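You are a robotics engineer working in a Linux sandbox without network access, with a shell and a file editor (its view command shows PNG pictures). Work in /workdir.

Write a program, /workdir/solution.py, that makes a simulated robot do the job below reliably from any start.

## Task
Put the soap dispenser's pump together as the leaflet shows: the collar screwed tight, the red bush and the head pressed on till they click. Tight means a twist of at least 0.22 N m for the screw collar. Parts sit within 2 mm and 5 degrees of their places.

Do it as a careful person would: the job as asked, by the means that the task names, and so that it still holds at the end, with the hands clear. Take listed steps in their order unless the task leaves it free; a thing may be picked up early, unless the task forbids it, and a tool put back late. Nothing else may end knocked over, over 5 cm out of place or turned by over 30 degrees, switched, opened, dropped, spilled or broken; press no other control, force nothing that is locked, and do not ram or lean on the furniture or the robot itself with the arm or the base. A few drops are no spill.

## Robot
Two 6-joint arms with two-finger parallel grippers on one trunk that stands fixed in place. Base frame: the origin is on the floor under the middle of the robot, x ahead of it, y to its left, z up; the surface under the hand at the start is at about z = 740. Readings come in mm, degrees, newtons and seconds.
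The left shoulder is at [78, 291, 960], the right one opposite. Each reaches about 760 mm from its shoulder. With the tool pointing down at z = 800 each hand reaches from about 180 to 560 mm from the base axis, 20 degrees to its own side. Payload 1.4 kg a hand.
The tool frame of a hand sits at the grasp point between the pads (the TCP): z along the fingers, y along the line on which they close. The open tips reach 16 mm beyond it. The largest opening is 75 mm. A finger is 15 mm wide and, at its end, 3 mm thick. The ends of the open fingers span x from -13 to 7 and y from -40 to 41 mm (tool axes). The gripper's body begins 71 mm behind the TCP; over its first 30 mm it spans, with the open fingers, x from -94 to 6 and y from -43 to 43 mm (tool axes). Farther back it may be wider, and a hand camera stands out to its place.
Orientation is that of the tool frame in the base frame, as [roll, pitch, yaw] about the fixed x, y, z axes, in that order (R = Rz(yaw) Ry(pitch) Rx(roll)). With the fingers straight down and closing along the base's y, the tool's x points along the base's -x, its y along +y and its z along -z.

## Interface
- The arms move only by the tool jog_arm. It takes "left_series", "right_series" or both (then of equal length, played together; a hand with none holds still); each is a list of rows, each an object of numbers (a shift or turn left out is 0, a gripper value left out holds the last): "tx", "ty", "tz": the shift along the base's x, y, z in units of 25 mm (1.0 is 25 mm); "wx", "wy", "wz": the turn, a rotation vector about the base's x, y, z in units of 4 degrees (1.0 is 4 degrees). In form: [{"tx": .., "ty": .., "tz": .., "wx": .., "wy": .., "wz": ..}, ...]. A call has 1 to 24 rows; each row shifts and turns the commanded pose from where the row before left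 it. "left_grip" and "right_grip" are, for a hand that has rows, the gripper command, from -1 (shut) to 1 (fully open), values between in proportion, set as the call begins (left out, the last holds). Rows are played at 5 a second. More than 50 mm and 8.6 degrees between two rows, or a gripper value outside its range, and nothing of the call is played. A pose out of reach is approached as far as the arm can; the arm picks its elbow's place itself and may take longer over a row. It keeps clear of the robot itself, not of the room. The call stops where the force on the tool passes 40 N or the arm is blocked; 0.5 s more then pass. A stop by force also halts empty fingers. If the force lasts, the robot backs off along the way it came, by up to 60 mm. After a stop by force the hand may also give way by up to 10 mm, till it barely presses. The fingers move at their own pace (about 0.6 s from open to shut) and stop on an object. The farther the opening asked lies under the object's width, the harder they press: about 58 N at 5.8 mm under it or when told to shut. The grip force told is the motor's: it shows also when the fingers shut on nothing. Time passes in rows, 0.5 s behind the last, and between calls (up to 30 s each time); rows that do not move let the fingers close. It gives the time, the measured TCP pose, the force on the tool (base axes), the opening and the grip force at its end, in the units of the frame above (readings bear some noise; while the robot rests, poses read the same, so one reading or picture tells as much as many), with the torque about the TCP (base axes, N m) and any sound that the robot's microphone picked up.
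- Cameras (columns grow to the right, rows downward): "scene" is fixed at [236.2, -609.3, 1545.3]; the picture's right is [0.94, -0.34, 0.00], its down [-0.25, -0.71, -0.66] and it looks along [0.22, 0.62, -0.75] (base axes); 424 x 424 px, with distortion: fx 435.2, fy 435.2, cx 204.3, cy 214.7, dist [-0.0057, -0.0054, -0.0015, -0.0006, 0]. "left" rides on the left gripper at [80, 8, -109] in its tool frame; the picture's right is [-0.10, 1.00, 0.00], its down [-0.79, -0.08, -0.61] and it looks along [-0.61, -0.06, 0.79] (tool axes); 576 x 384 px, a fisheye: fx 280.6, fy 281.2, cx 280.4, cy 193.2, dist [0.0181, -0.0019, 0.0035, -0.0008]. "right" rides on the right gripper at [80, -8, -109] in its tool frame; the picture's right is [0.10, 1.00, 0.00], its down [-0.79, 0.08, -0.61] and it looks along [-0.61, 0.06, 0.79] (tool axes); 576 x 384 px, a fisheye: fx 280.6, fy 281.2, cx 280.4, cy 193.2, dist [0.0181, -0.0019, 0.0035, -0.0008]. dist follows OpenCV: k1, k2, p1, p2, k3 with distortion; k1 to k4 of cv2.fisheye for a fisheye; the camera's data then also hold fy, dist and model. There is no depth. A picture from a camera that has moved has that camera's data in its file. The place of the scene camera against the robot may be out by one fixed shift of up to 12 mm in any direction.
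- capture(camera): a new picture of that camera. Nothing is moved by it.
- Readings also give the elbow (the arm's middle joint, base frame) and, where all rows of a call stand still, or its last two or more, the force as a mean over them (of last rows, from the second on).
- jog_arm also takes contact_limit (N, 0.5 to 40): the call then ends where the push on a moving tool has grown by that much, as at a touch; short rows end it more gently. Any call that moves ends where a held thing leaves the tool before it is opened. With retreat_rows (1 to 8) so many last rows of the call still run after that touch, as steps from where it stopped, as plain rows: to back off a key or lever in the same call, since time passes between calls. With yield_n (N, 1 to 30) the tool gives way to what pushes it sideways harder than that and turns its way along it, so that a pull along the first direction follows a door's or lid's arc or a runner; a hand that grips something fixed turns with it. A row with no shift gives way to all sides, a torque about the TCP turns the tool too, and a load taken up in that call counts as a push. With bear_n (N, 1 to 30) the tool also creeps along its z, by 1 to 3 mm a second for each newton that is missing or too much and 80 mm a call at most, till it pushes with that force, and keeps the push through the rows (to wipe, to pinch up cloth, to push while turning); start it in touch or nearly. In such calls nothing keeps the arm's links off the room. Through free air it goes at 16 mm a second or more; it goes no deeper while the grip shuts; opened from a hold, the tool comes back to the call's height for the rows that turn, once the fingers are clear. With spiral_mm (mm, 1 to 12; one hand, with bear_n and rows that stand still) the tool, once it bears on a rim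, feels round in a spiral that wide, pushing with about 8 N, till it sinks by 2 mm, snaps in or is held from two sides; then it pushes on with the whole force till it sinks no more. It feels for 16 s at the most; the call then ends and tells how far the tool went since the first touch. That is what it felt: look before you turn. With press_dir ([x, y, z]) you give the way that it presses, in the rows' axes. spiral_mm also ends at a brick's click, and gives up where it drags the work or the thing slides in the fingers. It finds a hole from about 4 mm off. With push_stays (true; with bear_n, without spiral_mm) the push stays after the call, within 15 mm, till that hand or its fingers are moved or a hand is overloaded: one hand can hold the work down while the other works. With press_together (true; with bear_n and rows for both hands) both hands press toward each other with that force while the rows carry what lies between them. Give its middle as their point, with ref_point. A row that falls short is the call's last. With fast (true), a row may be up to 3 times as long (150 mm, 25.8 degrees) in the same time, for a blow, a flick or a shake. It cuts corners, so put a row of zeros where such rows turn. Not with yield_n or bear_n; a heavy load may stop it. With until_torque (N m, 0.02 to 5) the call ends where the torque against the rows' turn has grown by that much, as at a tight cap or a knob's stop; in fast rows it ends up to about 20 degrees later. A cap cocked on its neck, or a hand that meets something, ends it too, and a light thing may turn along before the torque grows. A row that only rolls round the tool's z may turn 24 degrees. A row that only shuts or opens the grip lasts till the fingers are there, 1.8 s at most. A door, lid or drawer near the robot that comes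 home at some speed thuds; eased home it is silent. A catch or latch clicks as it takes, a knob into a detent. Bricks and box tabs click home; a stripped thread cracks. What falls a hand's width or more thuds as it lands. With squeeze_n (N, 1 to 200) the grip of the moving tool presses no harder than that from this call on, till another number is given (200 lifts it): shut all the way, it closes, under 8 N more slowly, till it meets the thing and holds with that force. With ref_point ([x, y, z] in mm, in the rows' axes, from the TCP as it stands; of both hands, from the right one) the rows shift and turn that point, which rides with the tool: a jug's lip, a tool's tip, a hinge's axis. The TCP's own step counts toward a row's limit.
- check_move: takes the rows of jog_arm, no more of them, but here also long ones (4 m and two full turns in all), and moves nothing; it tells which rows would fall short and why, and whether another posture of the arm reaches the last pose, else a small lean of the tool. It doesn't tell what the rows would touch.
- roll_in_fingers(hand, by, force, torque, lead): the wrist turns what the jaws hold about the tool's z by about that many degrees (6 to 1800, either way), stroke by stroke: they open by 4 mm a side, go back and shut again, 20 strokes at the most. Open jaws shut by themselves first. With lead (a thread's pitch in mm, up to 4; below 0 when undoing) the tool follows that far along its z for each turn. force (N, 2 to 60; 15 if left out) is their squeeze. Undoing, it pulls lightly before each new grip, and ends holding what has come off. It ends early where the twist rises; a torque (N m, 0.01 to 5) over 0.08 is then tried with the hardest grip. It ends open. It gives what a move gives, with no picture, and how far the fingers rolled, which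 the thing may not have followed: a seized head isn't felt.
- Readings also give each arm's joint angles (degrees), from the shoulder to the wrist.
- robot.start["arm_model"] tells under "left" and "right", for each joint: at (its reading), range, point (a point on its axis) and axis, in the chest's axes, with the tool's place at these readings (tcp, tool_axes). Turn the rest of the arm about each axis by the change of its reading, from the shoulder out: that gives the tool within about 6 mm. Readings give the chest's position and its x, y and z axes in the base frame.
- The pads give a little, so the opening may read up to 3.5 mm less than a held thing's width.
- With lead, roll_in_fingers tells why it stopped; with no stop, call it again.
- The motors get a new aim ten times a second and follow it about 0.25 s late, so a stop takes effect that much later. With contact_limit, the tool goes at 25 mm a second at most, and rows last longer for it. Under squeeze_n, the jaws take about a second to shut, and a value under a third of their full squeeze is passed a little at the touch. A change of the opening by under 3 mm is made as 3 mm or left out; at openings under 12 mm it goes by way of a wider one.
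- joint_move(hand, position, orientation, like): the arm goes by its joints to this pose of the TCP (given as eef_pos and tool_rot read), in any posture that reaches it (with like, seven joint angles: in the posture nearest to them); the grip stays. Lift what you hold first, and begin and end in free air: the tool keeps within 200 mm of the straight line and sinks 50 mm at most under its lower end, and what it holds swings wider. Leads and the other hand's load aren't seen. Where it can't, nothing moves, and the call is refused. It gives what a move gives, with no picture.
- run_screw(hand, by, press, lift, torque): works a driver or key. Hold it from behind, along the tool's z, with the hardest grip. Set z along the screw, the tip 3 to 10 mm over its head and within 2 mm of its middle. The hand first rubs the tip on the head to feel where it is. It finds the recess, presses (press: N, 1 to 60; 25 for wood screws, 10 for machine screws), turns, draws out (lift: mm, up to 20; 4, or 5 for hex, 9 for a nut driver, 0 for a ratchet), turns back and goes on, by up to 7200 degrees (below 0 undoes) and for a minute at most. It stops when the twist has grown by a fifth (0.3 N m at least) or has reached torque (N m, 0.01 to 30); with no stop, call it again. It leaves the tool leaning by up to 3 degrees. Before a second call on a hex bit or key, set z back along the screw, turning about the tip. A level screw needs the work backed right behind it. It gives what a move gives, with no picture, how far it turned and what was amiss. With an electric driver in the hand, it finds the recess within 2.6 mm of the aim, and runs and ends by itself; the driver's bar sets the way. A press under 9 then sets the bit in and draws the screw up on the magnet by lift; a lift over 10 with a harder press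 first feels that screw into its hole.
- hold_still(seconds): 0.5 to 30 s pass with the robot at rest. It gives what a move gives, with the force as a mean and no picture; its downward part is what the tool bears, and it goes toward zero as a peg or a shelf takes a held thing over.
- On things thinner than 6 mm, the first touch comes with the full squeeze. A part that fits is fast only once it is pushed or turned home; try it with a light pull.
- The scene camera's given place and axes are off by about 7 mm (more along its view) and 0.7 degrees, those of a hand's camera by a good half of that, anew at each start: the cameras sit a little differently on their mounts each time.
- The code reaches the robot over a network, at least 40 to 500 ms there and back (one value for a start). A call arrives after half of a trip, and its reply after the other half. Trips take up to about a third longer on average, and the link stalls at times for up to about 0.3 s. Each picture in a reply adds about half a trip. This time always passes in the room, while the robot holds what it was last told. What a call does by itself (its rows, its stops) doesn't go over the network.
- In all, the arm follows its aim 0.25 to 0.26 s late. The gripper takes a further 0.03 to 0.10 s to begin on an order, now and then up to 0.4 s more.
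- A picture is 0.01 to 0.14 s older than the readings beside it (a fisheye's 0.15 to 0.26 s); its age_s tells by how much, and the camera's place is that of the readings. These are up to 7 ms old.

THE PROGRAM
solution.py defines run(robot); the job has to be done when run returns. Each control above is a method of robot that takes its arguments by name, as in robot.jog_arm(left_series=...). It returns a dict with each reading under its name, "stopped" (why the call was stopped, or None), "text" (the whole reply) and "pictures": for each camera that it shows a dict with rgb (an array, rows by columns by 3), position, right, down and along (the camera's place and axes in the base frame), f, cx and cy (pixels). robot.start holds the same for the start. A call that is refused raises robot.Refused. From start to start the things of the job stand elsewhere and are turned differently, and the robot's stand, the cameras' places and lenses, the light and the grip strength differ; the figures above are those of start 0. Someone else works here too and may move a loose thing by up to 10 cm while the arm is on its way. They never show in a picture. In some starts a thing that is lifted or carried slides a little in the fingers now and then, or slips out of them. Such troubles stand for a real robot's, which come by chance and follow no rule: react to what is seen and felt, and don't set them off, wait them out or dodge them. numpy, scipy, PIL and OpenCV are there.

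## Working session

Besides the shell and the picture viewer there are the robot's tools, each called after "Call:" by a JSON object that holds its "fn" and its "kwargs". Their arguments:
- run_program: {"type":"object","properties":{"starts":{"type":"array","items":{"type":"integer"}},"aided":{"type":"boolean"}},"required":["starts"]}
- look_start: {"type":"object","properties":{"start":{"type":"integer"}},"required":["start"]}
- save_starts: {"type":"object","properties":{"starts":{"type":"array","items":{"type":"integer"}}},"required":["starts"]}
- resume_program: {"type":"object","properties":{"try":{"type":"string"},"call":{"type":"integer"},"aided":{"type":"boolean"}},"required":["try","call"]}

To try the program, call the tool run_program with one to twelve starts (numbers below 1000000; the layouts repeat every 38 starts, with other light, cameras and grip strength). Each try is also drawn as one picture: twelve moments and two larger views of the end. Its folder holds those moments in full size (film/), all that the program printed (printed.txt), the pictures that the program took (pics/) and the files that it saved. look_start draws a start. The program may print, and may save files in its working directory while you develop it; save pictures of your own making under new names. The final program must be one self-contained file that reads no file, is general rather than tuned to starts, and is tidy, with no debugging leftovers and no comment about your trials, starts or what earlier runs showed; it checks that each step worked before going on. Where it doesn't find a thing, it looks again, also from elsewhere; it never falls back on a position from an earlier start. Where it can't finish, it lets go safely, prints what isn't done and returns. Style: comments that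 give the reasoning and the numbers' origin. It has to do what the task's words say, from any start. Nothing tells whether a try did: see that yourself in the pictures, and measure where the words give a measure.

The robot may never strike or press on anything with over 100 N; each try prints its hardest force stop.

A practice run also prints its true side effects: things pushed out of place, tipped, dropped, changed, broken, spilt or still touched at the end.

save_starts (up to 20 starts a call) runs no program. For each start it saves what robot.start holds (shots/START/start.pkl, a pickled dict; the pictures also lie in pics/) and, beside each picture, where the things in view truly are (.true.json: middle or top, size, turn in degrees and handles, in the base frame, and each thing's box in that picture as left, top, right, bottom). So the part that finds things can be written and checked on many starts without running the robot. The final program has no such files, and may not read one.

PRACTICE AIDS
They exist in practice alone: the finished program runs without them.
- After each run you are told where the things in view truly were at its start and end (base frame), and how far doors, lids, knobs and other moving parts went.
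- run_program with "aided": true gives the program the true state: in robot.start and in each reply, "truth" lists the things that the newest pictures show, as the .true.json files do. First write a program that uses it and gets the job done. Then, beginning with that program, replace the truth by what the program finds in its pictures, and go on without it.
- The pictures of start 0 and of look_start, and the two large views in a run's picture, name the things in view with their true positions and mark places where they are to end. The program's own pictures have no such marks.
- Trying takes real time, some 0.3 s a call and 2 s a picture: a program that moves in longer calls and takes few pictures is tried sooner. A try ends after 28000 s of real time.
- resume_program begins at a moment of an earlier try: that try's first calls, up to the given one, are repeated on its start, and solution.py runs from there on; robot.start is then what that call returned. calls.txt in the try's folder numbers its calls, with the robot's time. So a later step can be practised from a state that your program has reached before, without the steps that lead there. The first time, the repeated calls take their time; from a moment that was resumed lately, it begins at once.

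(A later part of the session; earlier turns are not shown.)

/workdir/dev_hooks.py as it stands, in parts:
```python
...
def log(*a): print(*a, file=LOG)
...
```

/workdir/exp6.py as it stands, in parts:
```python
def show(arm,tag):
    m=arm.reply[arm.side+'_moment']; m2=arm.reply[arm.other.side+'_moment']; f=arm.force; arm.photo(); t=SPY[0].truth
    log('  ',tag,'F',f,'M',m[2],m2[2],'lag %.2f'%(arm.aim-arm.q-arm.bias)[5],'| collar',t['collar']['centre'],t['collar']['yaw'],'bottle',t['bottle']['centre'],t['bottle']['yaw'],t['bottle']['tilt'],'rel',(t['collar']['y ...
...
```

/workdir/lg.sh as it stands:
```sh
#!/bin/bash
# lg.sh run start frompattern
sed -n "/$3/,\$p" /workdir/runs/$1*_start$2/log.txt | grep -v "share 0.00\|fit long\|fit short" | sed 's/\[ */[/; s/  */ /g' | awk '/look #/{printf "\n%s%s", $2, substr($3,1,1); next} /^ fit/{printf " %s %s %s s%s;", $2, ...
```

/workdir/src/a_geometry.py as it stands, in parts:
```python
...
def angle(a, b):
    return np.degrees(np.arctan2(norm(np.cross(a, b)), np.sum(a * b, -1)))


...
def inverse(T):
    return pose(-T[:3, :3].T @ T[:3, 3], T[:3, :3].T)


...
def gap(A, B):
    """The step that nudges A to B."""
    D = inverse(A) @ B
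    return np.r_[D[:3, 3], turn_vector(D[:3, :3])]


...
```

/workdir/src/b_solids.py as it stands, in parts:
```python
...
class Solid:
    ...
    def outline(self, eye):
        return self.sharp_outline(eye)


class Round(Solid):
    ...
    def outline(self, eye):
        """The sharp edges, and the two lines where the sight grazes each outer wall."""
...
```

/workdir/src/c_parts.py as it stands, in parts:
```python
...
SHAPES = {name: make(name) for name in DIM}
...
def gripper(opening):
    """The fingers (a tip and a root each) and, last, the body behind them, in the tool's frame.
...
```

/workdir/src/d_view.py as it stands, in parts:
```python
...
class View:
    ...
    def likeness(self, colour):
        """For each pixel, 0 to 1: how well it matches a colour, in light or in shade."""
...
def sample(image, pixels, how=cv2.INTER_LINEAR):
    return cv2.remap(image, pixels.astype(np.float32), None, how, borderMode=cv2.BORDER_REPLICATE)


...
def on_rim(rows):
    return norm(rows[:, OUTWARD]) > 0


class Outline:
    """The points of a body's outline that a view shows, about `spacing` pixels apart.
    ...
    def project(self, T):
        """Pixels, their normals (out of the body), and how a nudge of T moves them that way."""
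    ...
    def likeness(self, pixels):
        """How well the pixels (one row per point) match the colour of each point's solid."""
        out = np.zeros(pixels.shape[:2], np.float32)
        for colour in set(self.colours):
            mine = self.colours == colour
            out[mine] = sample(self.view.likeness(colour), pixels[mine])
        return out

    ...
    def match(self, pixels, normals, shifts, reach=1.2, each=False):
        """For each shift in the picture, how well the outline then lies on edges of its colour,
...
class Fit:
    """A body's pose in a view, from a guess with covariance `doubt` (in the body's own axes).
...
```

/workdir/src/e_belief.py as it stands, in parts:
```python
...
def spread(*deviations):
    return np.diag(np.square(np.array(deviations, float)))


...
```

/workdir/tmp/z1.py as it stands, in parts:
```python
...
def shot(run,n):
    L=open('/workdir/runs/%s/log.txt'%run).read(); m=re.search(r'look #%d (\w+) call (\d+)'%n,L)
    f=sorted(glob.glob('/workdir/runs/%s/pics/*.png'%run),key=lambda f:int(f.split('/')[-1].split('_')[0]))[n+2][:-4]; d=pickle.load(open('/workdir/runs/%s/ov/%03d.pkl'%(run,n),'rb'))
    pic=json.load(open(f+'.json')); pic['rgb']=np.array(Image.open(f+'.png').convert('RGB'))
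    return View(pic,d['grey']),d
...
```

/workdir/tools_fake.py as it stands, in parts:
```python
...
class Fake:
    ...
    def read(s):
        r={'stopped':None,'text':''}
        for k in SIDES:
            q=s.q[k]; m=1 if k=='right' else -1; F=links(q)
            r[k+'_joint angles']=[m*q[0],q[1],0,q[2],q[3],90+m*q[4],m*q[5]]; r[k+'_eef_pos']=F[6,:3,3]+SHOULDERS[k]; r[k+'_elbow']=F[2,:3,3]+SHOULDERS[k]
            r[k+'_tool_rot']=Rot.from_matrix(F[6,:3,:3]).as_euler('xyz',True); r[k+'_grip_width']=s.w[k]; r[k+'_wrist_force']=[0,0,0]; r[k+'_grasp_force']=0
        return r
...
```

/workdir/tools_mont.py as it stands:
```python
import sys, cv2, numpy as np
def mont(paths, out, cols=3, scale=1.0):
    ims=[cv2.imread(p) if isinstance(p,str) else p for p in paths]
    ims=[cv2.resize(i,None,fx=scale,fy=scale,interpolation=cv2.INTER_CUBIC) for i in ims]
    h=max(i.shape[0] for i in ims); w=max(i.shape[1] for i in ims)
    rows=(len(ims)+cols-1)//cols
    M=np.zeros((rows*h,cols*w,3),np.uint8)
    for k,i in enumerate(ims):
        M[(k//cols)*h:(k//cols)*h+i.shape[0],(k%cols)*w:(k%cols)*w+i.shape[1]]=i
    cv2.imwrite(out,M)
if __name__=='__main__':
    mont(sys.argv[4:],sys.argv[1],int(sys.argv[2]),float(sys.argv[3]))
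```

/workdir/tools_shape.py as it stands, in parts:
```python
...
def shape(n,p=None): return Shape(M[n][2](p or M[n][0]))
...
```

View /workdir/tmp/m.png

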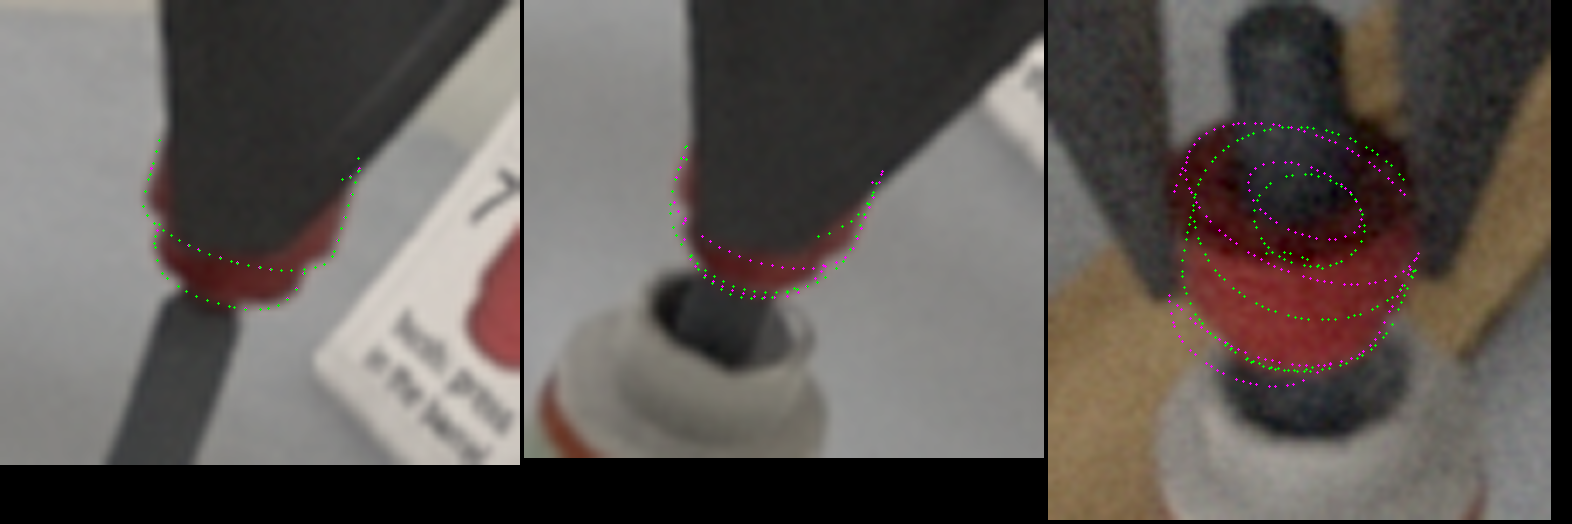

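```bash
cd /workdir && ./lg.sh 049 19 "CHECKPOINT bush" 170 | sed '/CHECKPOINT collar/q' | sed -n '14,70p'; ./lg.sh 049 10 "CHECKPOINT piston" 170 | sed '/CHECKPOINT bush/q' | sed -n '14,70p'
```

```text
grasp bush left cost 3.4 opening 35 pitch 25
#128l bush 108 0.98 s0.6; bottle 305 1.04 s0.8;
#129l bush 120 0.98 s0.8; bottle 238 0.98 s0.9;
#130l bush 129 0.97 s1.4;
 at grip True [0.31 -0.01 -0.27 0.04 0.73 -0.74]
 shut 20.4 27.0
#131l bush 117 0.87 s1.1;
 in hand bush lean 26 tips 6.1 opening 20.4 [6.94 -0.13 22.07]
#132r bottle 87 0.63 s1.6; bottle* 83 0.97 s1.5;
#133r bush 48 0.79 s1.8;
#134l bush 118 0.91 s1.1;
 in hand bush lean 26 tips 6.3 opening 20.4 [6.82 -0.13 22.32]
#135r bush 55 0.85 s1.0; piston 70 0.96 s1.3;
#136l bush 118 0.90 s1.3; piston 83 0.95 s1.9;
#137r bush 52 0.74 s0.6; bush* 49 0.78 s0.6; piston 69 0.98 s0.7;
#138l bush 117 0.89 s1.1; piston 79 0.93 s0.7;
 lined up True [0.09 -0.2 4.95] tilt 0.2
 dipped [1.79 -1.56 1.49] [-4.9 3.3 -0.7]
 dipped [6.75 -5.51 0.9 ] [-1.4 0.5 1.2]
 dipped [5.24 -3.43 -0.93] [-0.8 0.4 1.7]
 dipped [2.96 -1.37 -5.41] [-0.3 -0.3 0.1]
 lower [3.08 -3.15 2.25] [ 2.6 -3.4 2.4]
 lower [5.67 -5.25 5.24] [ 2.9 -3.1 2.9]
 lower [4.75 -4.6 6.01] [ 0.5 -0.7 2.3]
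 lower [3.84 -3.78 3.56] [ 3.2 -1.4 1.1]
TROUBLE ('bush',) the bush is stuck
#139l bush 108 0.52 s1.4; bush* 113 0.59 s5.0;
#140l bush 108 0.78 s7.0; bush* 114 0.62 s4.8; bottle 92 1.12 s1.0;
#141l bush 111 0.63 s5.5; bush* 114 0.52 s4.7; bottle 87 0.90 s2.3;
 down [479.6 190.86 740.25] tilt 0 [-1. 0.7 4.5]
#142l
#143l bottle 322 1.08 s1.9;
 try bush [474.19 190.76 740. ] 0.50 0.0 -> 1.0 0.96 0.63
 try bush [477.94 190.76 743.65] 0.40 30.0 -> 1.0 0.95 0.63
 try bush [482.44 190.76 746.32] 0.41 60.0 -> 61.0 0.71 0.42
 try bush [465.95 194.51 750.6 ] 0.37 90.0 -> 104.0 0.61 0.41
 try bush [470.43 198.68 756.68] 0.38 120.0 -> 125.0 0.57 0.36
 try bush [472.32 194. 758.29] 0.35 150.0 -> 152.0 0.60 0.41
 locate bush 2 0.96
#143l bush 150 0.99 s1.0;
 bush belief [474.23 190.48 747.68] tilt 0.0 sd [0.91 0.81 0.45] truth [475.0, 192.0, 747.0] 0 [740.0, 755.0]
grasp bush left cost 3.0 opening 35 pitch 25
#144l bush 110 0.98 s1.3; bottle 296 1.07 s1.7;
#145l bush 117 0.96 s1.1; bottle 258 1.10 s0.6;
#146l bush 129 0.97 s0.7;
 at grip True [0.94 0.01 0.24 0.06 0.17 -0.37]
 shut 20.2 26.6
#147l bush 114 0.94 s1.0;
 in hand bush lean 25 tips 7.6 opening 20.2 [7.91 0.01 23.12]
#148r bottle 62 0.92 s1.3;
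#149r bush 50 0.92 s2.8;
#150l bush 111 0.89 s0.7;
 in hand bush lean 25 tips 8.2 opening 20.2 [7.37 -0.05 24.08]
#151r bush 50 0.78 s0.5; piston 70 0.93 s5.9; piston* 69 0.96 s3.2;
#152l bush 110 0.86 s0.6; piston 82 0.89 s2.9;
#153r bush 48 0.84 s0.8; piston 63 0.93 s0.8;
#154l bush 110 0.87 s0.6; piston 48 0.92 s3.1;
 at grip True [-0.42 0. 0.28 0.11 0.22 0.1 ]
 shut 8.4 35.9
#123r piston 175 0.85 s3.8;
 in hand piston lean 15 tips 52.0 opening 8.4 [16.95 -0.12 66.32]
#124l bottle 93 0.99 s0.6;
#125l piston 129 0.95 s1.7;
#126r piston 176 0.79 s3.2;
 in hand piston lean 15 tips 52.0 opening 8.4 [16.71 -0.02 66.35]
#127l piston 126 0.95 s1.4; barrel 135 1.00 s2.1;
#128r piston 172 0.83 s4.5; piston* 175 0.80 s2.4; barrel 129 0.65 s2.3; barrel* 166 0.89 s1.4;
#129l piston 127 0.96 s5.6; piston* 124 0.97 s2.1; barrel 136 1.00 s2.1;
#130r piston 170 0.66 s3.8; piston* 167 0.77 s3.0; barrel 160 0.79 s4.0;
 lined up True [0.69 0.78 3.85] tilt 1.2
 dipped [-0.65 -0.5 -6.52] [-1.8 -1. -0.4]
 lower [0.65 0.14 3.65] [2.5 1.2 4.1]
 lower [1.66 0.25 8.53] [-0.6 0.4 5.7]
 lower [1.26 1.41 8.52] [ 0.3 -0.2 7. ]
TROUBLE ('piston',) the piston is stuck
#131r piston 165 0.76 s1.9;
 in hand piston lean 13 tips 62.6 opening 8.4 [11.71 0.59 78.35]
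#132l bottle 95 0.94 s0.7;
#133l piston 152 0.32 s2.4; piston* 128 0.50 s2.6;
#134r piston 167 0.86 s2.8;
 in hand piston lean 14 tips 63.7 opening 8.4 [11.37 0.55 79.65]
#135l piston 141 0.29 s3.2; piston* 127 0.95 s3.3; barrel 135 0.99 s3.0;
#136r piston 176 0.80 s4.4; piston* 181 0.82 s1.0; barrel 143 0.88 s1.0;
#137l piston 128 0.97 s2.0; barrel 114 1.00 s1.9;
#138r piston 179 0.71 s2.1; piston* 152 0.74 s3.5; barrel 169 0.93 s1.6;
 lined up True [0.82 0.76 4.65] tilt 0.5
 dipped [-0.33 -0.37 -5.15] [-3.8 -3. -0.7]
 lower [-1.49 -0.12 -2.03] [ 2.3 1.9 -0.1]
 lower [-1.13 0.17 0.3 ] [1.4 1.7 0.3]
 in [-1.13 0.17 0.3 ] [1.4 1.7 0.3]
#139l piston 52 0.96 s0.7;
#140l bottle 94 0.95 s1.2; piston 68 0.97 s1.9;
#141r bottle 289 0.81 s0.7; piston 87 0.88 s2.8;
 seated piston [True, True] [ -0.38 0.15 129.57] tilt 0.1
SEATED piston True
 piston belief [337. -45.2 904.55] tilt 0.1 sd [0.8 0.76 0.44] truth [333.0, -45.0, 903.0] 0 [870.0, 937.0]
 bottle belief [337.2 -45.31 812.48] tilt 0.1 sd [0.71 0.72 0.22] truth [334.0, -45.0, 811.0] 0 [740.0, 882.0]
CHECKPOINT bush call 352 real 588 cpu 123
```

```bash
cd /workdir && python3 tmp/z1.py 049_start10 piston 126 128 129 130 131 133 && echo ok
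```

```text
ok
```

View /workdir/tmp/m.png

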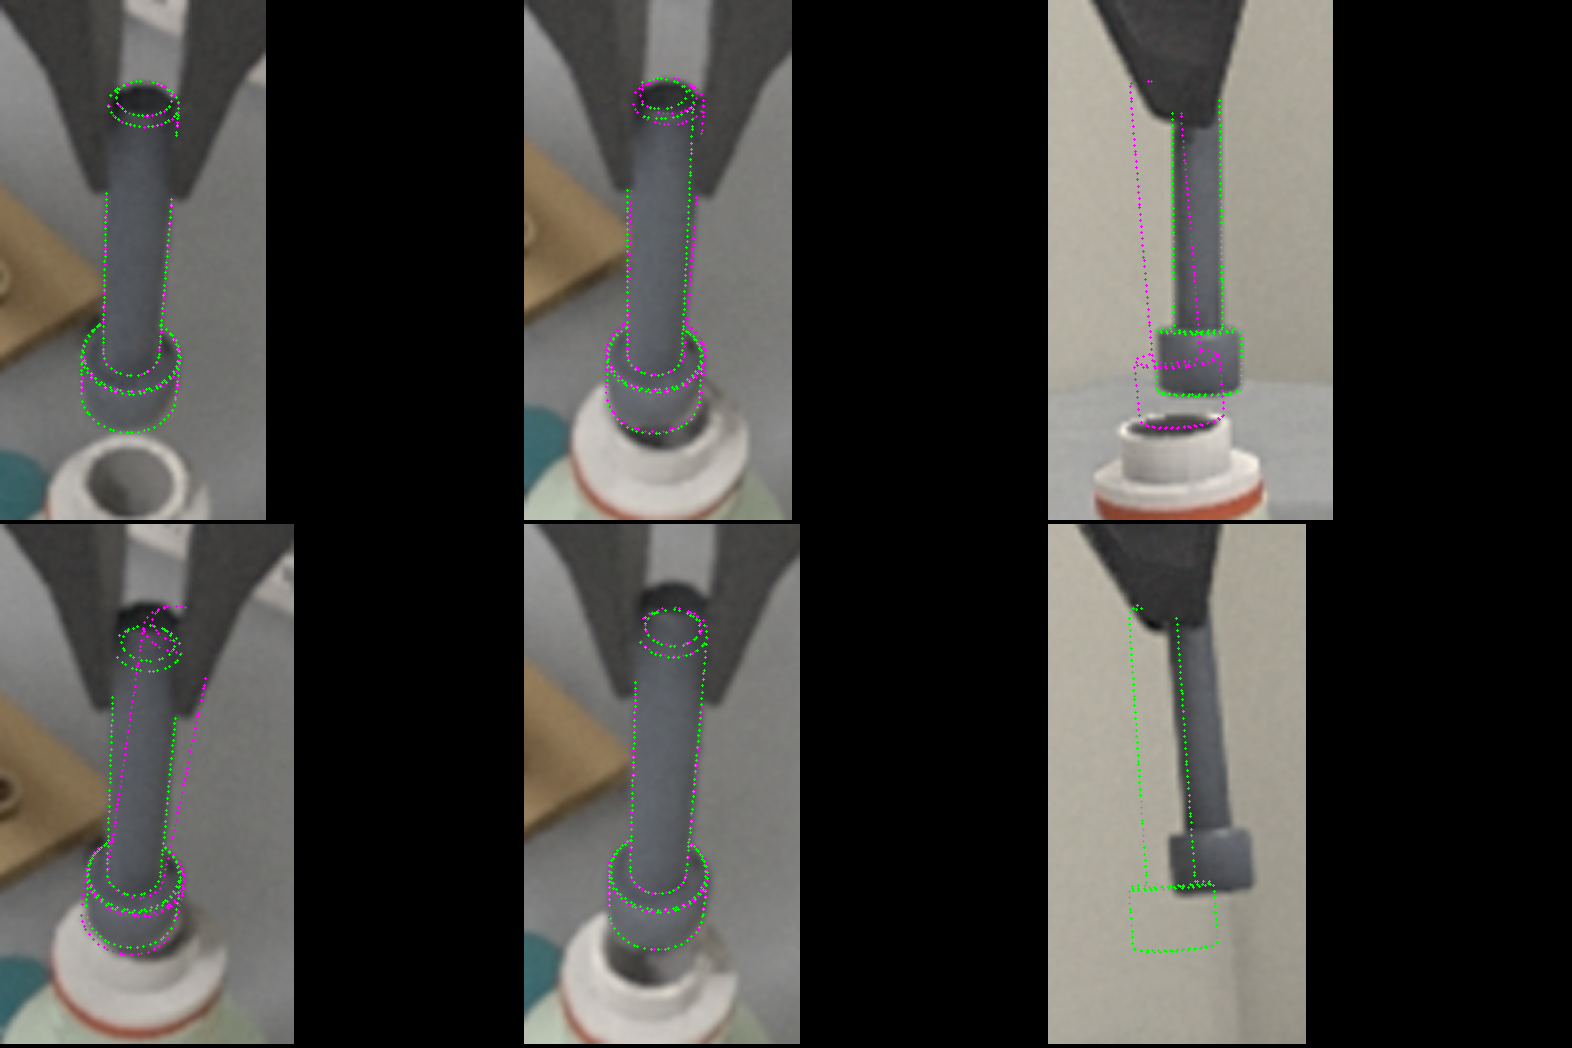

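```bash
cd /workdir && python3 tmp/z1.py 049_start19 bush 135 137 138 139 153 154 && python3 -c "
import cv2; im=cv2.imread('/workdir/tmp/m.png'); cv2.imwrite('/workdir/tmp/m.png',cv2.resize(im,None,fx=.75,fy=.75,interpolation=cv2.INTER_AREA))" && ./lg.sh 049 19 "#154" 150 | head -16
```

```text
#154l bush 110 0.87 s0.6; piston 48 0.92 s3.1;
 lined up True [0.19 0.11 2.21] tilt 0.5
 dipped [0.22 0.26 -5.53] [-5.2 3.3 -1.6]
 lower [-1.11 0.92 -3.94] [ 2.4 -2.6 1. ]
 lower [-0.51 0.46 -1.11] [ 3.2 -1.9 0.2]
 lower [-0.35 0.46 -0.13] [ 1.9 -2.5 0.3]
 in hand bush lean 25 tips 8.4 opening 20.2 [7.4 -0.04 24.18]
#155r bush 44 0.84 s1.2; barrel 128 0.91 s5.5; barrel* 131 0.95 s3.4;
#156l bush 96 0.81 s1.1; barrel 190 0.93 s1.3;
#157r bush 45 0.85 s0.9; barrel 97 0.91 s1.6;
#158l bush 97 0.89 s0.9; barrel 159 0.95 s1.3;
 lined up True [0.44 -0.64 5.66] tilt 0.2
 dipped [-0.53 0.32 -2.48] [-2. 1.3 0. ]
 in [-0.53 0.32 -0.48] [-2. 1.3 0. ]
#159r bush 32 0.92 s0.9;
```

View /workdir/tmp/m.png

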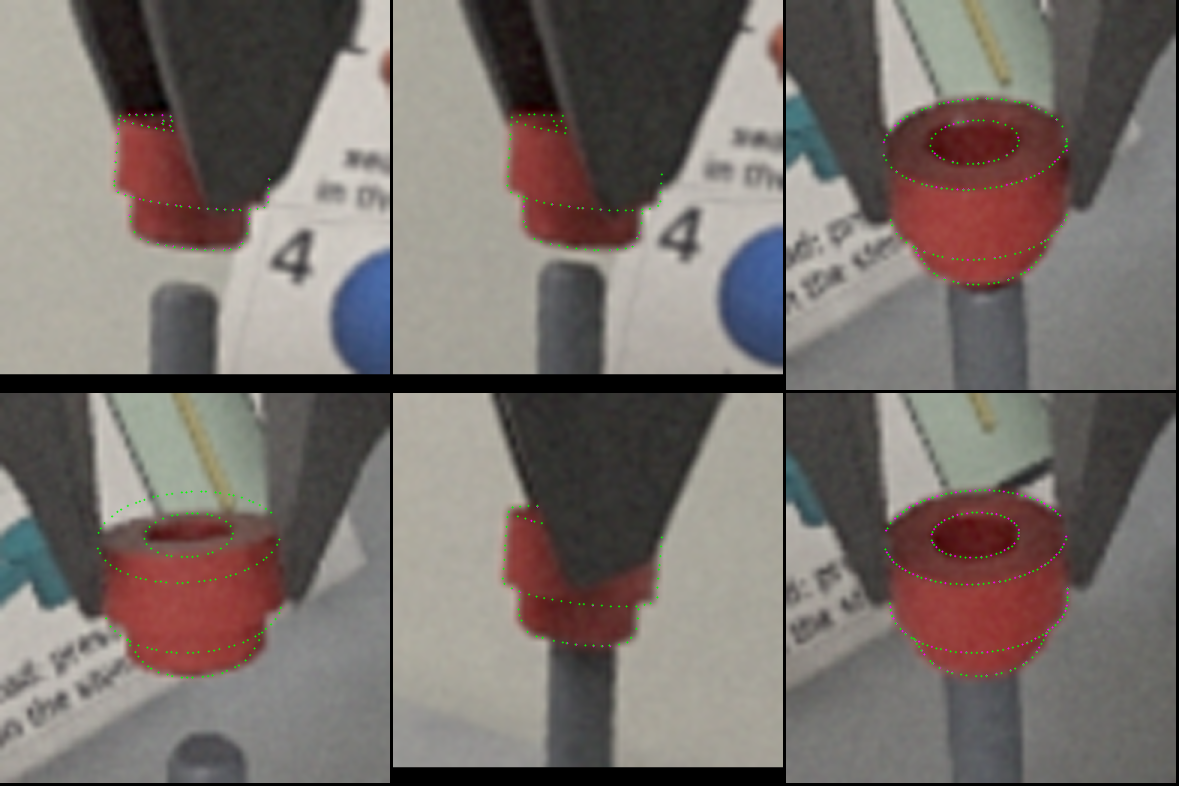

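```bash
cd /workdir && cat > tmp/d1.py <<'E'
import glob,re,sys,collections,numpy as np
S=collections.defaultdict(list)
for f in sorted(sum([glob.glob('runs/%s_start*/log.txt'%r) for r in sys.argv[1:]],[])):
    part=None;k=0;cur=None
    for l in open(f):
        if l.startswith('CHECKPOINT'): part=l.split()[1];k=0
        elif 'lined up' in l: cur=[]; S[part].append(cur)
        elif l.strip().startswith('dipped'): cur.append([float(x) for x in re.findall(r'-?\d+\.?\d*',l)[:3]])
for p,v in S.items():
    if v[0]: print(p,len(v),'dips:',' '.join(str(len(c)) for c in v),'| first z:',' '.join('%.0f'%c[0][2] for c in v if c))
E
python3 tmp/d1.py 046 048 049
```

```text
ring 19 dips: 1 1 1 1 1 2 1 4 1 1 2 1 2 2 2 1 1 1 1 | first z: -3 -4 -3 -3 -2 1 -3 3 -4 -3 -2 -4 -1 -2 -1 -4 -4 -5 -4
barrel 18 dips: 1 1 1 1 1 1 1 1 2 1 1 1 2 2 1 1 1 1 | first z: -5 -5 -5 -4 -5 -5 -4 -4 -2 -4 -3 -6 -3 -3 -5 -6 -6 -4
tube 37 dips: 1 2 1 1 1 1 2 1 1 1 1 1 1 1 1 1 1 4 1 1 0 1 1 1 1 2 1 2 2 1 1 1 2 1 0 1 1 | first z: -6 -0 -4 -1 -6 -1 -3 -0 -4 -1 -5 -2 -4 -3 -5 -3 -4 -0 -1 -5 -6 -1 -4 -2 -1 -2 -2 2 -4 -2 -7 -1 -4 -6 -1
ball 18 dips: 1 1 1 1 1 1 2 0 0 0 0 0 0 0 0 0 0 0 | first z: -1 -0 -2 -1 -0 1 4
spring 17 dips: 1 1 1 2 1 1 4 1 1 1 2 2 1 1 1 1 1 | first z: -7 -4 -4 -1 -5 -5 1 -6 -4 -6 -2 -1 -4 -4 -6 -4 -5
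piston 17 dips: 1 1 4 1 1 1 2 1 1 1 1 1 1 1 1 1 1 | first z: -4 -4 -1 -5 -6 -5 -2 -5 -4 -7 -5 -5 -4 -4 -5 -6 -6
bush 31 dips: 1 1 1 1 1 1 2 1 1 2 1 1 2 2 1 0 1 1 1 1 4 1 1 1 2 2 3 1 1 2 1 | first z: -6 -2 -6 -3 -5 -2 -3 -3 -4 -1 -4 -2 -2 1 -3 -4 -1 -5 -2 1 -6 -2 -4 -1 -3 2 -5 -3 -2 -2
collar 15 dips: 1 1 2 1 3 1 2 2 1 2 2 1 1 1 1 | first z: -5 -4 -3 -4 -1 -5 -3 -3 -5 -3 -1 -7 -4 -7 -4
head 14 dips: 2 1 1 2 1 1 2 2 2 2 2 2 1 1 | first z: -1 -2 -3 -1 -4 -5 -2 -1 1 -2 -2 -0 -3 -3
```

```bash
cd /workdir && ./lg.sh 049 7 "CHECKPOINT collar" 170 | sed '/CHECKPOINT screw/q' | grep -v "^ try" | head -36;  ./lg.sh 049 11 "CHECKPOINT head" 170 | grep -v "^ try" | head -50
```

```text
CHECKPOINT collar call 365 real 596 cpu 115
#146r bottle 424 0.89 s0.6;
#147r bottle 257 0.25 s2.8; bottle* 257 0.19 s1.5;
 locate collar 2 0.74
#148r bottle 237 0.90 s0.7;
#149r bottle 131 0.56 s1.9; bottle* 130 0.55 s1.3;
 locate collar 2 0.76
#149r collar 335 0.73 s0.7; collar* 333 0.72 s0.7;
 collar belief [339.97 -101.06 757.86] tilt 19.9 sd [0.77 0.73 0.61] truth [337.0, -107.0, 758.0] 20 [738.0, 777.0]
grasp collar right cost 2.7 opening 55 pitch 15
#150r collar 240 0.68 s3.6; collar* 239 0.69 s1.7; bottle 295 0.82 s1.5;
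#151r collar 259 0.51 s1.9; collar* 260 0.49 s2.1; bottle 311 0.88 s0.7;
TROUBLE ('collar',) the collar is not where it was
#152r bottle 418 0.88 s0.7;
#153r bottle 249 0.31 s2.9; bottle* 251 0.28 s1.6;
 locate collar 2 0.71
#154r bottle 237 0.88 s0.9;
#155r bottle 133 0.62 s1.4; bottle* 133 0.64 s1.1;
 locate collar 2 0.74
#155r collar 336 0.74 s1.3; collar* 334 0.73 s1.0;
 collar belief [340.1 -101.42 757.64] tilt 18.7 sd [0.72 0.68 0.61] truth [337.0, -107.0, 758.0] 20 [738.0, 777.0]
grasp collar right cost 2.7 opening 55 pitch 15
#156r collar 242 0.77 s3.5; bottle 311 0.83 s1.1;
#157r collar 263 0.54 s2.0; collar* 263 0.58 s1.3; bottle 318 0.81 s1.0;
TROUBLE ('collar',) the collar is not where it was
#158r bottle 424 0.94 s0.7;
#159r bottle 249 0.35 s2.9; bottle* 258 0.15 s2.0;
 locate collar 2 0.72
#160r bottle 240 0.93 s0.7;
#161r bottle 132 0.59 s1.3; bottle* 133 0.54 s1.0;
 locate collar 2 0.74
#161r collar 331 0.72 s0.7; collar* 327 0.73 s0.9;
 collar belief [340.72 -101.59 758.04] tilt 21.1 sd [0.82 0.83 0.62] truth [337.0, -107.0, 758.0] 20 [738.0, 777.0]
grasp collar right cost 2.7 opening 55 pitch 15
#162r collar 238 0.72 s3.3; collar* 238 0.68 s1.9; bottle 291 0.86 s1.5;

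CHECKPOINT head call 533 real 1028 cpu 121
#170l
#171l bottle 357 0.89 s0.5;
 locate head 2 0.78
#171l head 295 0.81 s3.8;
 head belief [447.63 136.32 756.56] tilt 88.8 sd [0.74 0.7 0.8 ] truth [448.0, 136.0, 762.0] 90 [735.0, 789.0]
grasp head left cost 4.8 opening 30 pitch 120
#172l head 232 0.74 s5.6; head* 229 0.74 s2.7; bottle 118 0.98 s0.6;
#173l head 254 0.64 s4.8; head* 256 0.78 s4.0; bottle 106 0.99 s1.0;
#174l head 253 0.24 s4.1; head* 243 0.40 s3.0;
 at grip True [-0.46 -0.12 -0.18 -0.16 0.18 0.84]
 shut 26.9 28.0
TROUBLE ('head',) the fingers did not close on the head
#175l
#176l bottle 370 0.88 s0.7;
 locate head 2 0.47
#177l bottle 171 0.81 s1.0;
#178l bottle 16 1.10 s0.1;
#179l bottle 150 0.92 s1.0;
#180l bottle 97 1.00 s0.5;
#181l bottle 216 0.90 s0.7;
#182l bottle 199 0.90 s0.7;
#183r bottle 178 1.06 s0.4;
#184r
#185r bottle 152 1.03 s0.5;
#186r
#187r bottle 138 0.94 s0.3;
#188r bottle 210 0.98 s0.4;
 search head 0.84 [448.33 147.61 765.82] 89.0
#189l
#190l bottle 254 0.93 s0.8;
 locate head 2 0.68
#191l bottle 67 1.09 s0.5;
#192l bottle 226 0.94 s0.9;
 locate head 2 0.74
#192l head 280 0.77 s2.4;
 head belief [443.53 132.23 758.78] tilt 87.5 sd [0.63 0.74 0.73] truth [445.0, 129.0, 761.0] 90 [731.0, 790.0]
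grasp head left cost 5.0 opening 30 pitch 130
#193l bottle 224 1.03 s1.2;
TROUBLE ('head',) the head is not where it was
#194l
#195l bottle 376 0.97 s0.7;
 locate head 2 0.59
#196l
#197l bottle 127 0.84 s0.7;
 locate head 2 0.84
#197l head 202 0.81 s1.2;
 head belief [399.75 145.19 751.6 ] tilt 89.5 sd [0.82 0.49 0.79] truth [403.0, 141.0, 752.0] 90 [728.0, 776.0]
grasp head left cost 2.9 opening 30 pitch 100
```

```bash
cd /workdir && python3 - <<'E'
from tools_mont import mont
fs=['runs/049_start7/ov/%03d.jpg'%n for n in (149,150,151,157)]+['runs/049_start11/ov/%03d.jpg'%n for n in (171,172,173,174)]
mont(fs,'tmp/m.png',4,.9)
E
echo ok
```

```text
ok
```

View /workdir/tmp/m.png

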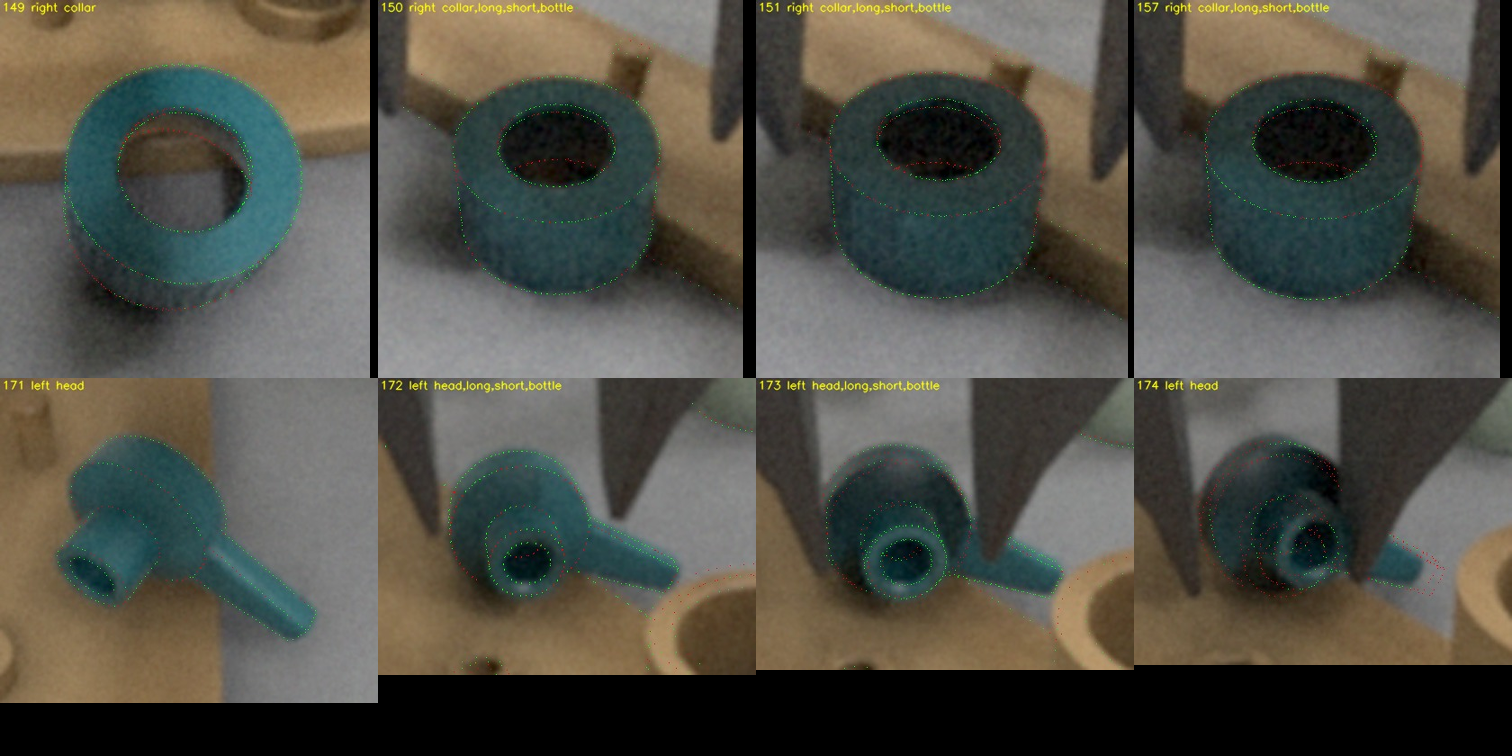

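```bash
cd /workdir && cat > tmp/z2.py <<'E'
"likeness maps"
exec(open('/workdir/tmp/z1.py').read().split("if __name__")[0])
ims=[]
for run,n,name,col in [('049_start7',147,'bottle','green'),('049_start5',128,'bottle','green'),('049_start13',130,'bottle','green'),('049_start7',151,'collar','teal')]:
    v,d=shot(run,n); T=inverse(d['camera'])@d['things'][name]; o=Outline(v,SHAPES[name],T,[],3); u=o.project(T)[0]
    a=show(v,[(u,(0,255,0))],380,crop=12); w=copy.copy(v); w.rgb=np.dstack([v.likeness(col)*220]*3); b=show(w,[(u,(0,0,255))],380,crop=12)
    ims.append(np.vstack([cv2.copyMakeBorder(x,0,384-x.shape[0],0,384-x.shape[1],0) for x in (a,b)]))
    p,nn,_=o.project(T); m=(o.colours==col)&o.on_rim; q=(p-3*nn)[m][None]; c=sample(v.chroma.real.copy(),q)[0]+1j*sample(v.chroma.imag.copy(),q)[0]
    print(run,n,'grey',d['grey'],'green',np.percentile((c*np.exp(-1j*np.radians(128))).real,[10,50,90]),'abs',np.percentile(abs(c),[10,50,90]),'hue',np.percentile(np.angle(c,deg=1)%360,[10,50,90]),'light',np.percentile(sample(v.light,q),[10,50,90]))
cv2.imwrite('/workdir/tmp/m.png',np.hstack(ims))
E
python3 tmp/z2.py
```

```text
049_start7 147 grey [ 95.6   97.57 105.36] green [0.03 0.09 0.13] abs [0.07 0.12 0.16] hue [53.29 81.81 99.57] light [ 46.23  62.79 113.9 ]
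049_start5 128 grey [ 85.41  90.2  100.36] green [0.05 0.09 0.14] abs [0.08 0.13 0.16] hue [ 69.63  91.53 126.77] light [58.28 68.04 84.61]
049_start13 130 grey [77.   83.38 90.85] green [0.07 0.1  0.13] abs [0.09 0.12 0.14] hue [ 83.43  97.05 114.57] light [ 98.76 121.02 140.72]
049_start7 151 grey [ 95.6   97.57 105.36] green [0.09 0.16 0.22] abs [0.12 0.25 0.4 ] hue [150.29 176.09 196.14] light [16.35 23.86 27.61]
```

View /workdir/tmp/m.png

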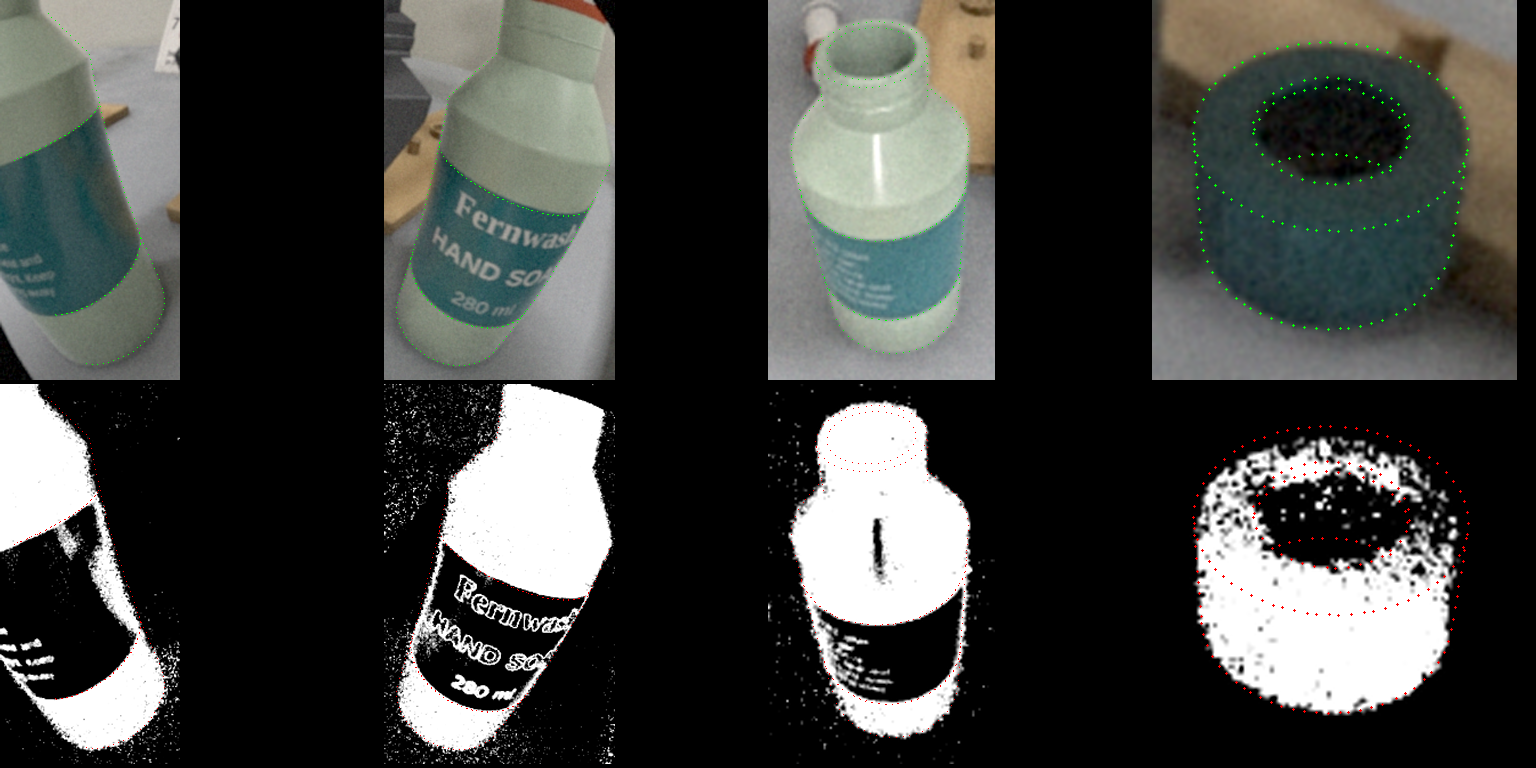

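```bash
cd /workdir && cat > tmp/z3.py <<'E'
exec(open('/workdir/tmp/z1.py').read().split("if __name__")[0])
ims=[]
for run,n,name in [('049_start7',147,'bottle'),('049_start5',128,'bottle'),('049_start13',130,'bottle'),('049_start19',132,'bottle')]:
    v,d=shot(run,n); back=inverse(d['camera']); T=back@d['things'][name]
    f=Fit(v,SHAPES[name],T,spread(.5,.5,.3,.1,.1,1),[(SHAPES[k],back@X) for k,X in d['things'].items() if k!=name]+[(gripper(o),back@X) for X,o in d['tools'].values()]); u=f.outline.project(f.T)[0]
    a=show(v,[(u[f.found>.5],(0,255,0)),(u[f.found<=.5],(0,0,255))],700,crop=12); ims.append(cv2.copyMakeBorder(a,0,704-a.shape[0],0,4,0)); print(f.share,f.count,f.surprise)
cv2.imwrite('/workdir/tmp/m.png',np.hstack(ims))
E
python3 tmp/z3.py; for d in runs/04[689]_start*; do grep -A2 "in hand" $d/log.txt | grep "fit bottle " | awk '{printf "%s ",$5}'; done | tr ' ' '\n' | sort -n | head -20 | tr '\n' ' '
```

```text
0.29436132365125 257 2.7402960846105877
0.3113042350346975 384 1.8401831808512823
0.5441411014166432 416 2.099424346140627
0.8955223880597014 58 0.9376873814455206
0.63 0.67 0.70 0.74 0.74 0.77 0.78 0.79 0.80 0.81 0.83 0.83 0.83 0.83 0.84 0.84 0.85 0.85 0.86 0.86 
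```

View /workdir/tmp/m.png

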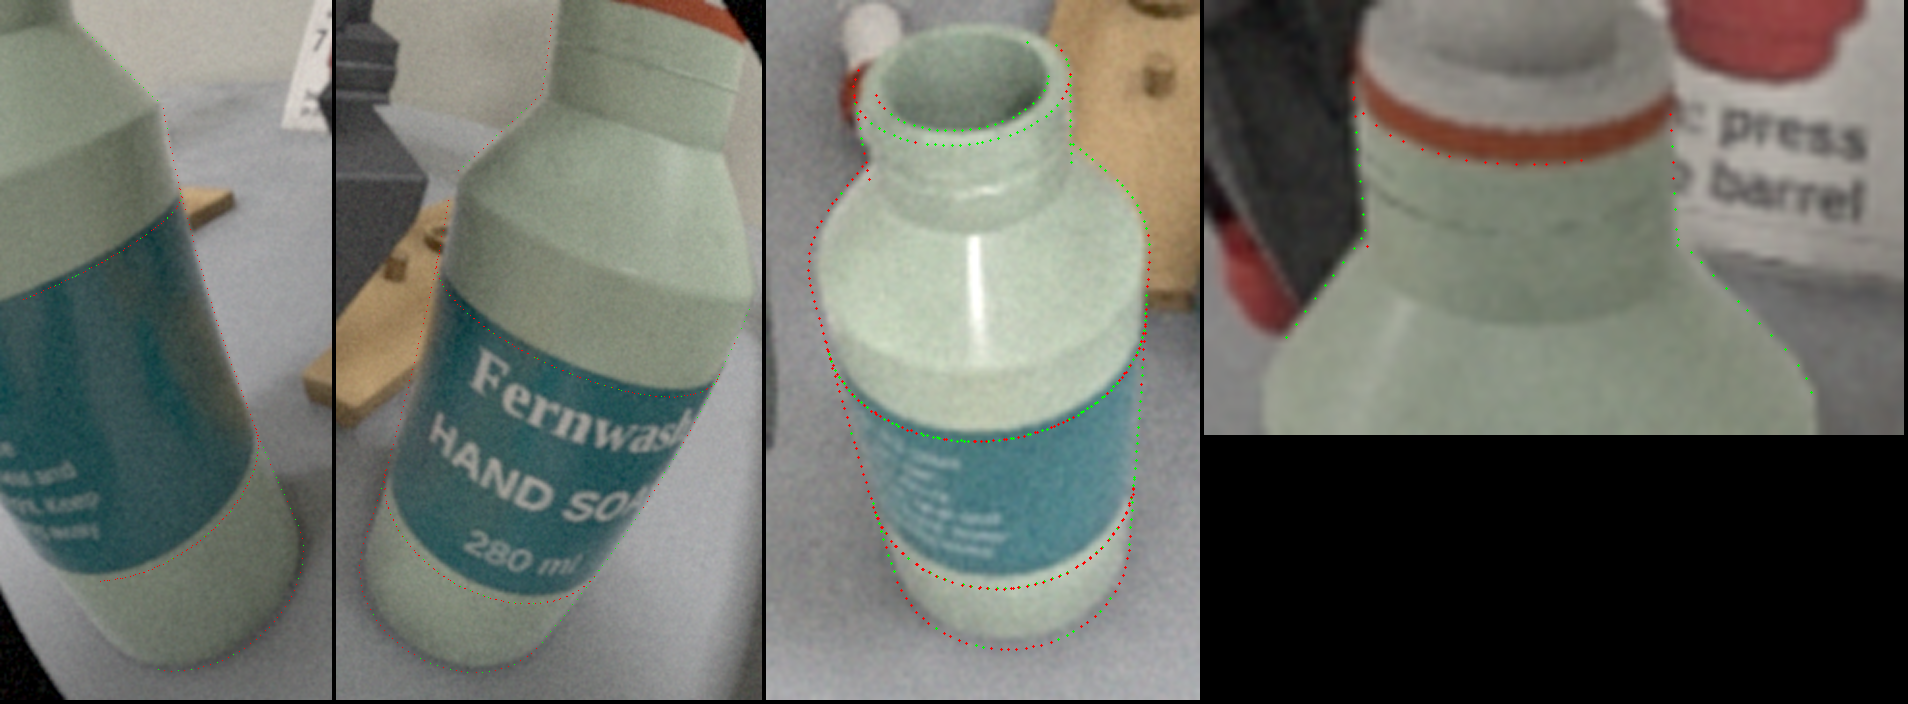

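```bash
cd /workdir && cat > tmp/z4.py <<'E'
exec(open('/workdir/tmp/z1.py').read().split("if __name__")[0])
_s=Outline.search
def search(self,T,reach):
    r=_s(self,T,reach); p=self.project(T)[:2]; print('  search',reach,r,self.match(*p,np.array([[0,0],r]))); return r
Outline.search=search
_e=Outline.edges
def edges(self,p,n,reach):
    o,w=_e(self,p,n,reach); k=w.argmax(1); oo=o[np.arange(len(o)),k]; m=(w.max(1)>.2)&self.on_rim
    print('   reach',reach,'n',m.sum(),'of',self.on_rim.sum(),'offs',np.percentile(oo[m],[10,30,50,70,90])); return o,w
Outline.edges=edges
for run,n,name in [('049_start7',147,'bottle'),('049_start13',130,'bottle')]:
    v,d=shot(run,n); back=inverse(d['camera']); T=back@d['things'][name]
    f=Fit(v,SHAPES[name],T,spread(.5,.5,.3,.1,.1,1),[(SHAPES[k],back@X) for k,X in d['things'].items() if k!=name]+[(gripper(o),back@X) for X,o in d['tools'].values()]); print(f.share,f.count,f.surprise,gap(T,f.T),inverse(T)[:3,3])
E
python3 tmp/z4.py
```

```text
  search 16 [ 2 -2] [0.4  0.46]
   reach 8 n 156 of 183 offs [-4.4  -1.1  -0.55 -0.14  1.2 ]
   reach 7 n 155 of 183 offs [-4.85 -2.52 -2.   -1.26 -0.56]
   reach 6 n 152 of 183 offs [-5.1  -3.   -2.61 -2.09 -1.23]
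   reach 5 n 152 of 188 offs [-3.72 -3.03 -2.73 -2.25 -1.56]
   reach 5 n 153 of 188 offs [-3.84 -3.18 -2.84 -2.48 -1.63]
   reach 4 n 142 of 188 offs [-3.51 -3.21 -2.93 -2.45 -1.64]
   reach 4 n 150 of 193 offs [-3.74 -3.32 -3.04 -2.47 -1.43]
   reach 3 n 97 of 193 offs [-3.13 -2.94 -2.1  -1.37 -0.44]
   reach 3 n 105 of 193 offs [-3.17 -2.95 -2.51 -1.42 -0.36]
   reach 3 n 109 of 190 offs [-3.15 -2.95 -2.39 -1.38 -0.15]
   reach 3 n 107 of 190 offs [-3.1  -2.81 -2.43 -1.31 -0.12]
0.29436132365125 257 2.7402960846105877 [-0.83 -1.52 -1.85 -1.14  0.5  -0.1 ] [ -33.77 -123.93  121.33]
  search 13 [0 0] [0.54 0.54]
   reach 6 n 249 of 265 offs [-3.04 -0.58 -0.2   0.04  0.69]
   reach 5 n 250 of 265 offs [-2.66 -1.43 -1.13 -0.87 -0.27]
   reach 5 n 249 of 265 offs [-3.18 -1.93 -1.65 -1.28 -0.75]
   reach 4 n 276 of 290 offs [-2.54 -2.07 -1.76 -1.42 -0.48]
   reach 4 n 276 of 290 offs [-2.64 -2.16 -1.87 -1.49 -0.62]
   reach 3 n 275 of 290 offs [-2.51 -2.09 -1.79 -1.38 -0.58]
   reach 3 n 277 of 293 offs [-2.61 -2.28 -1.91 -1.38 -0.53]
   reach 3 n 272 of 293 offs [-2.76 -2.38 -1.96 -1.21 -0.41]
   reach 3 n 268 of 293 offs [-2.86 -2.44 -1.94 -1.13 -0.33]
0.5441411014166432 416 2.099424346140627 [-2.41  4.93  6.22 -0.48  0.07  0.28] [-55.54 128.92 242.51]
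```

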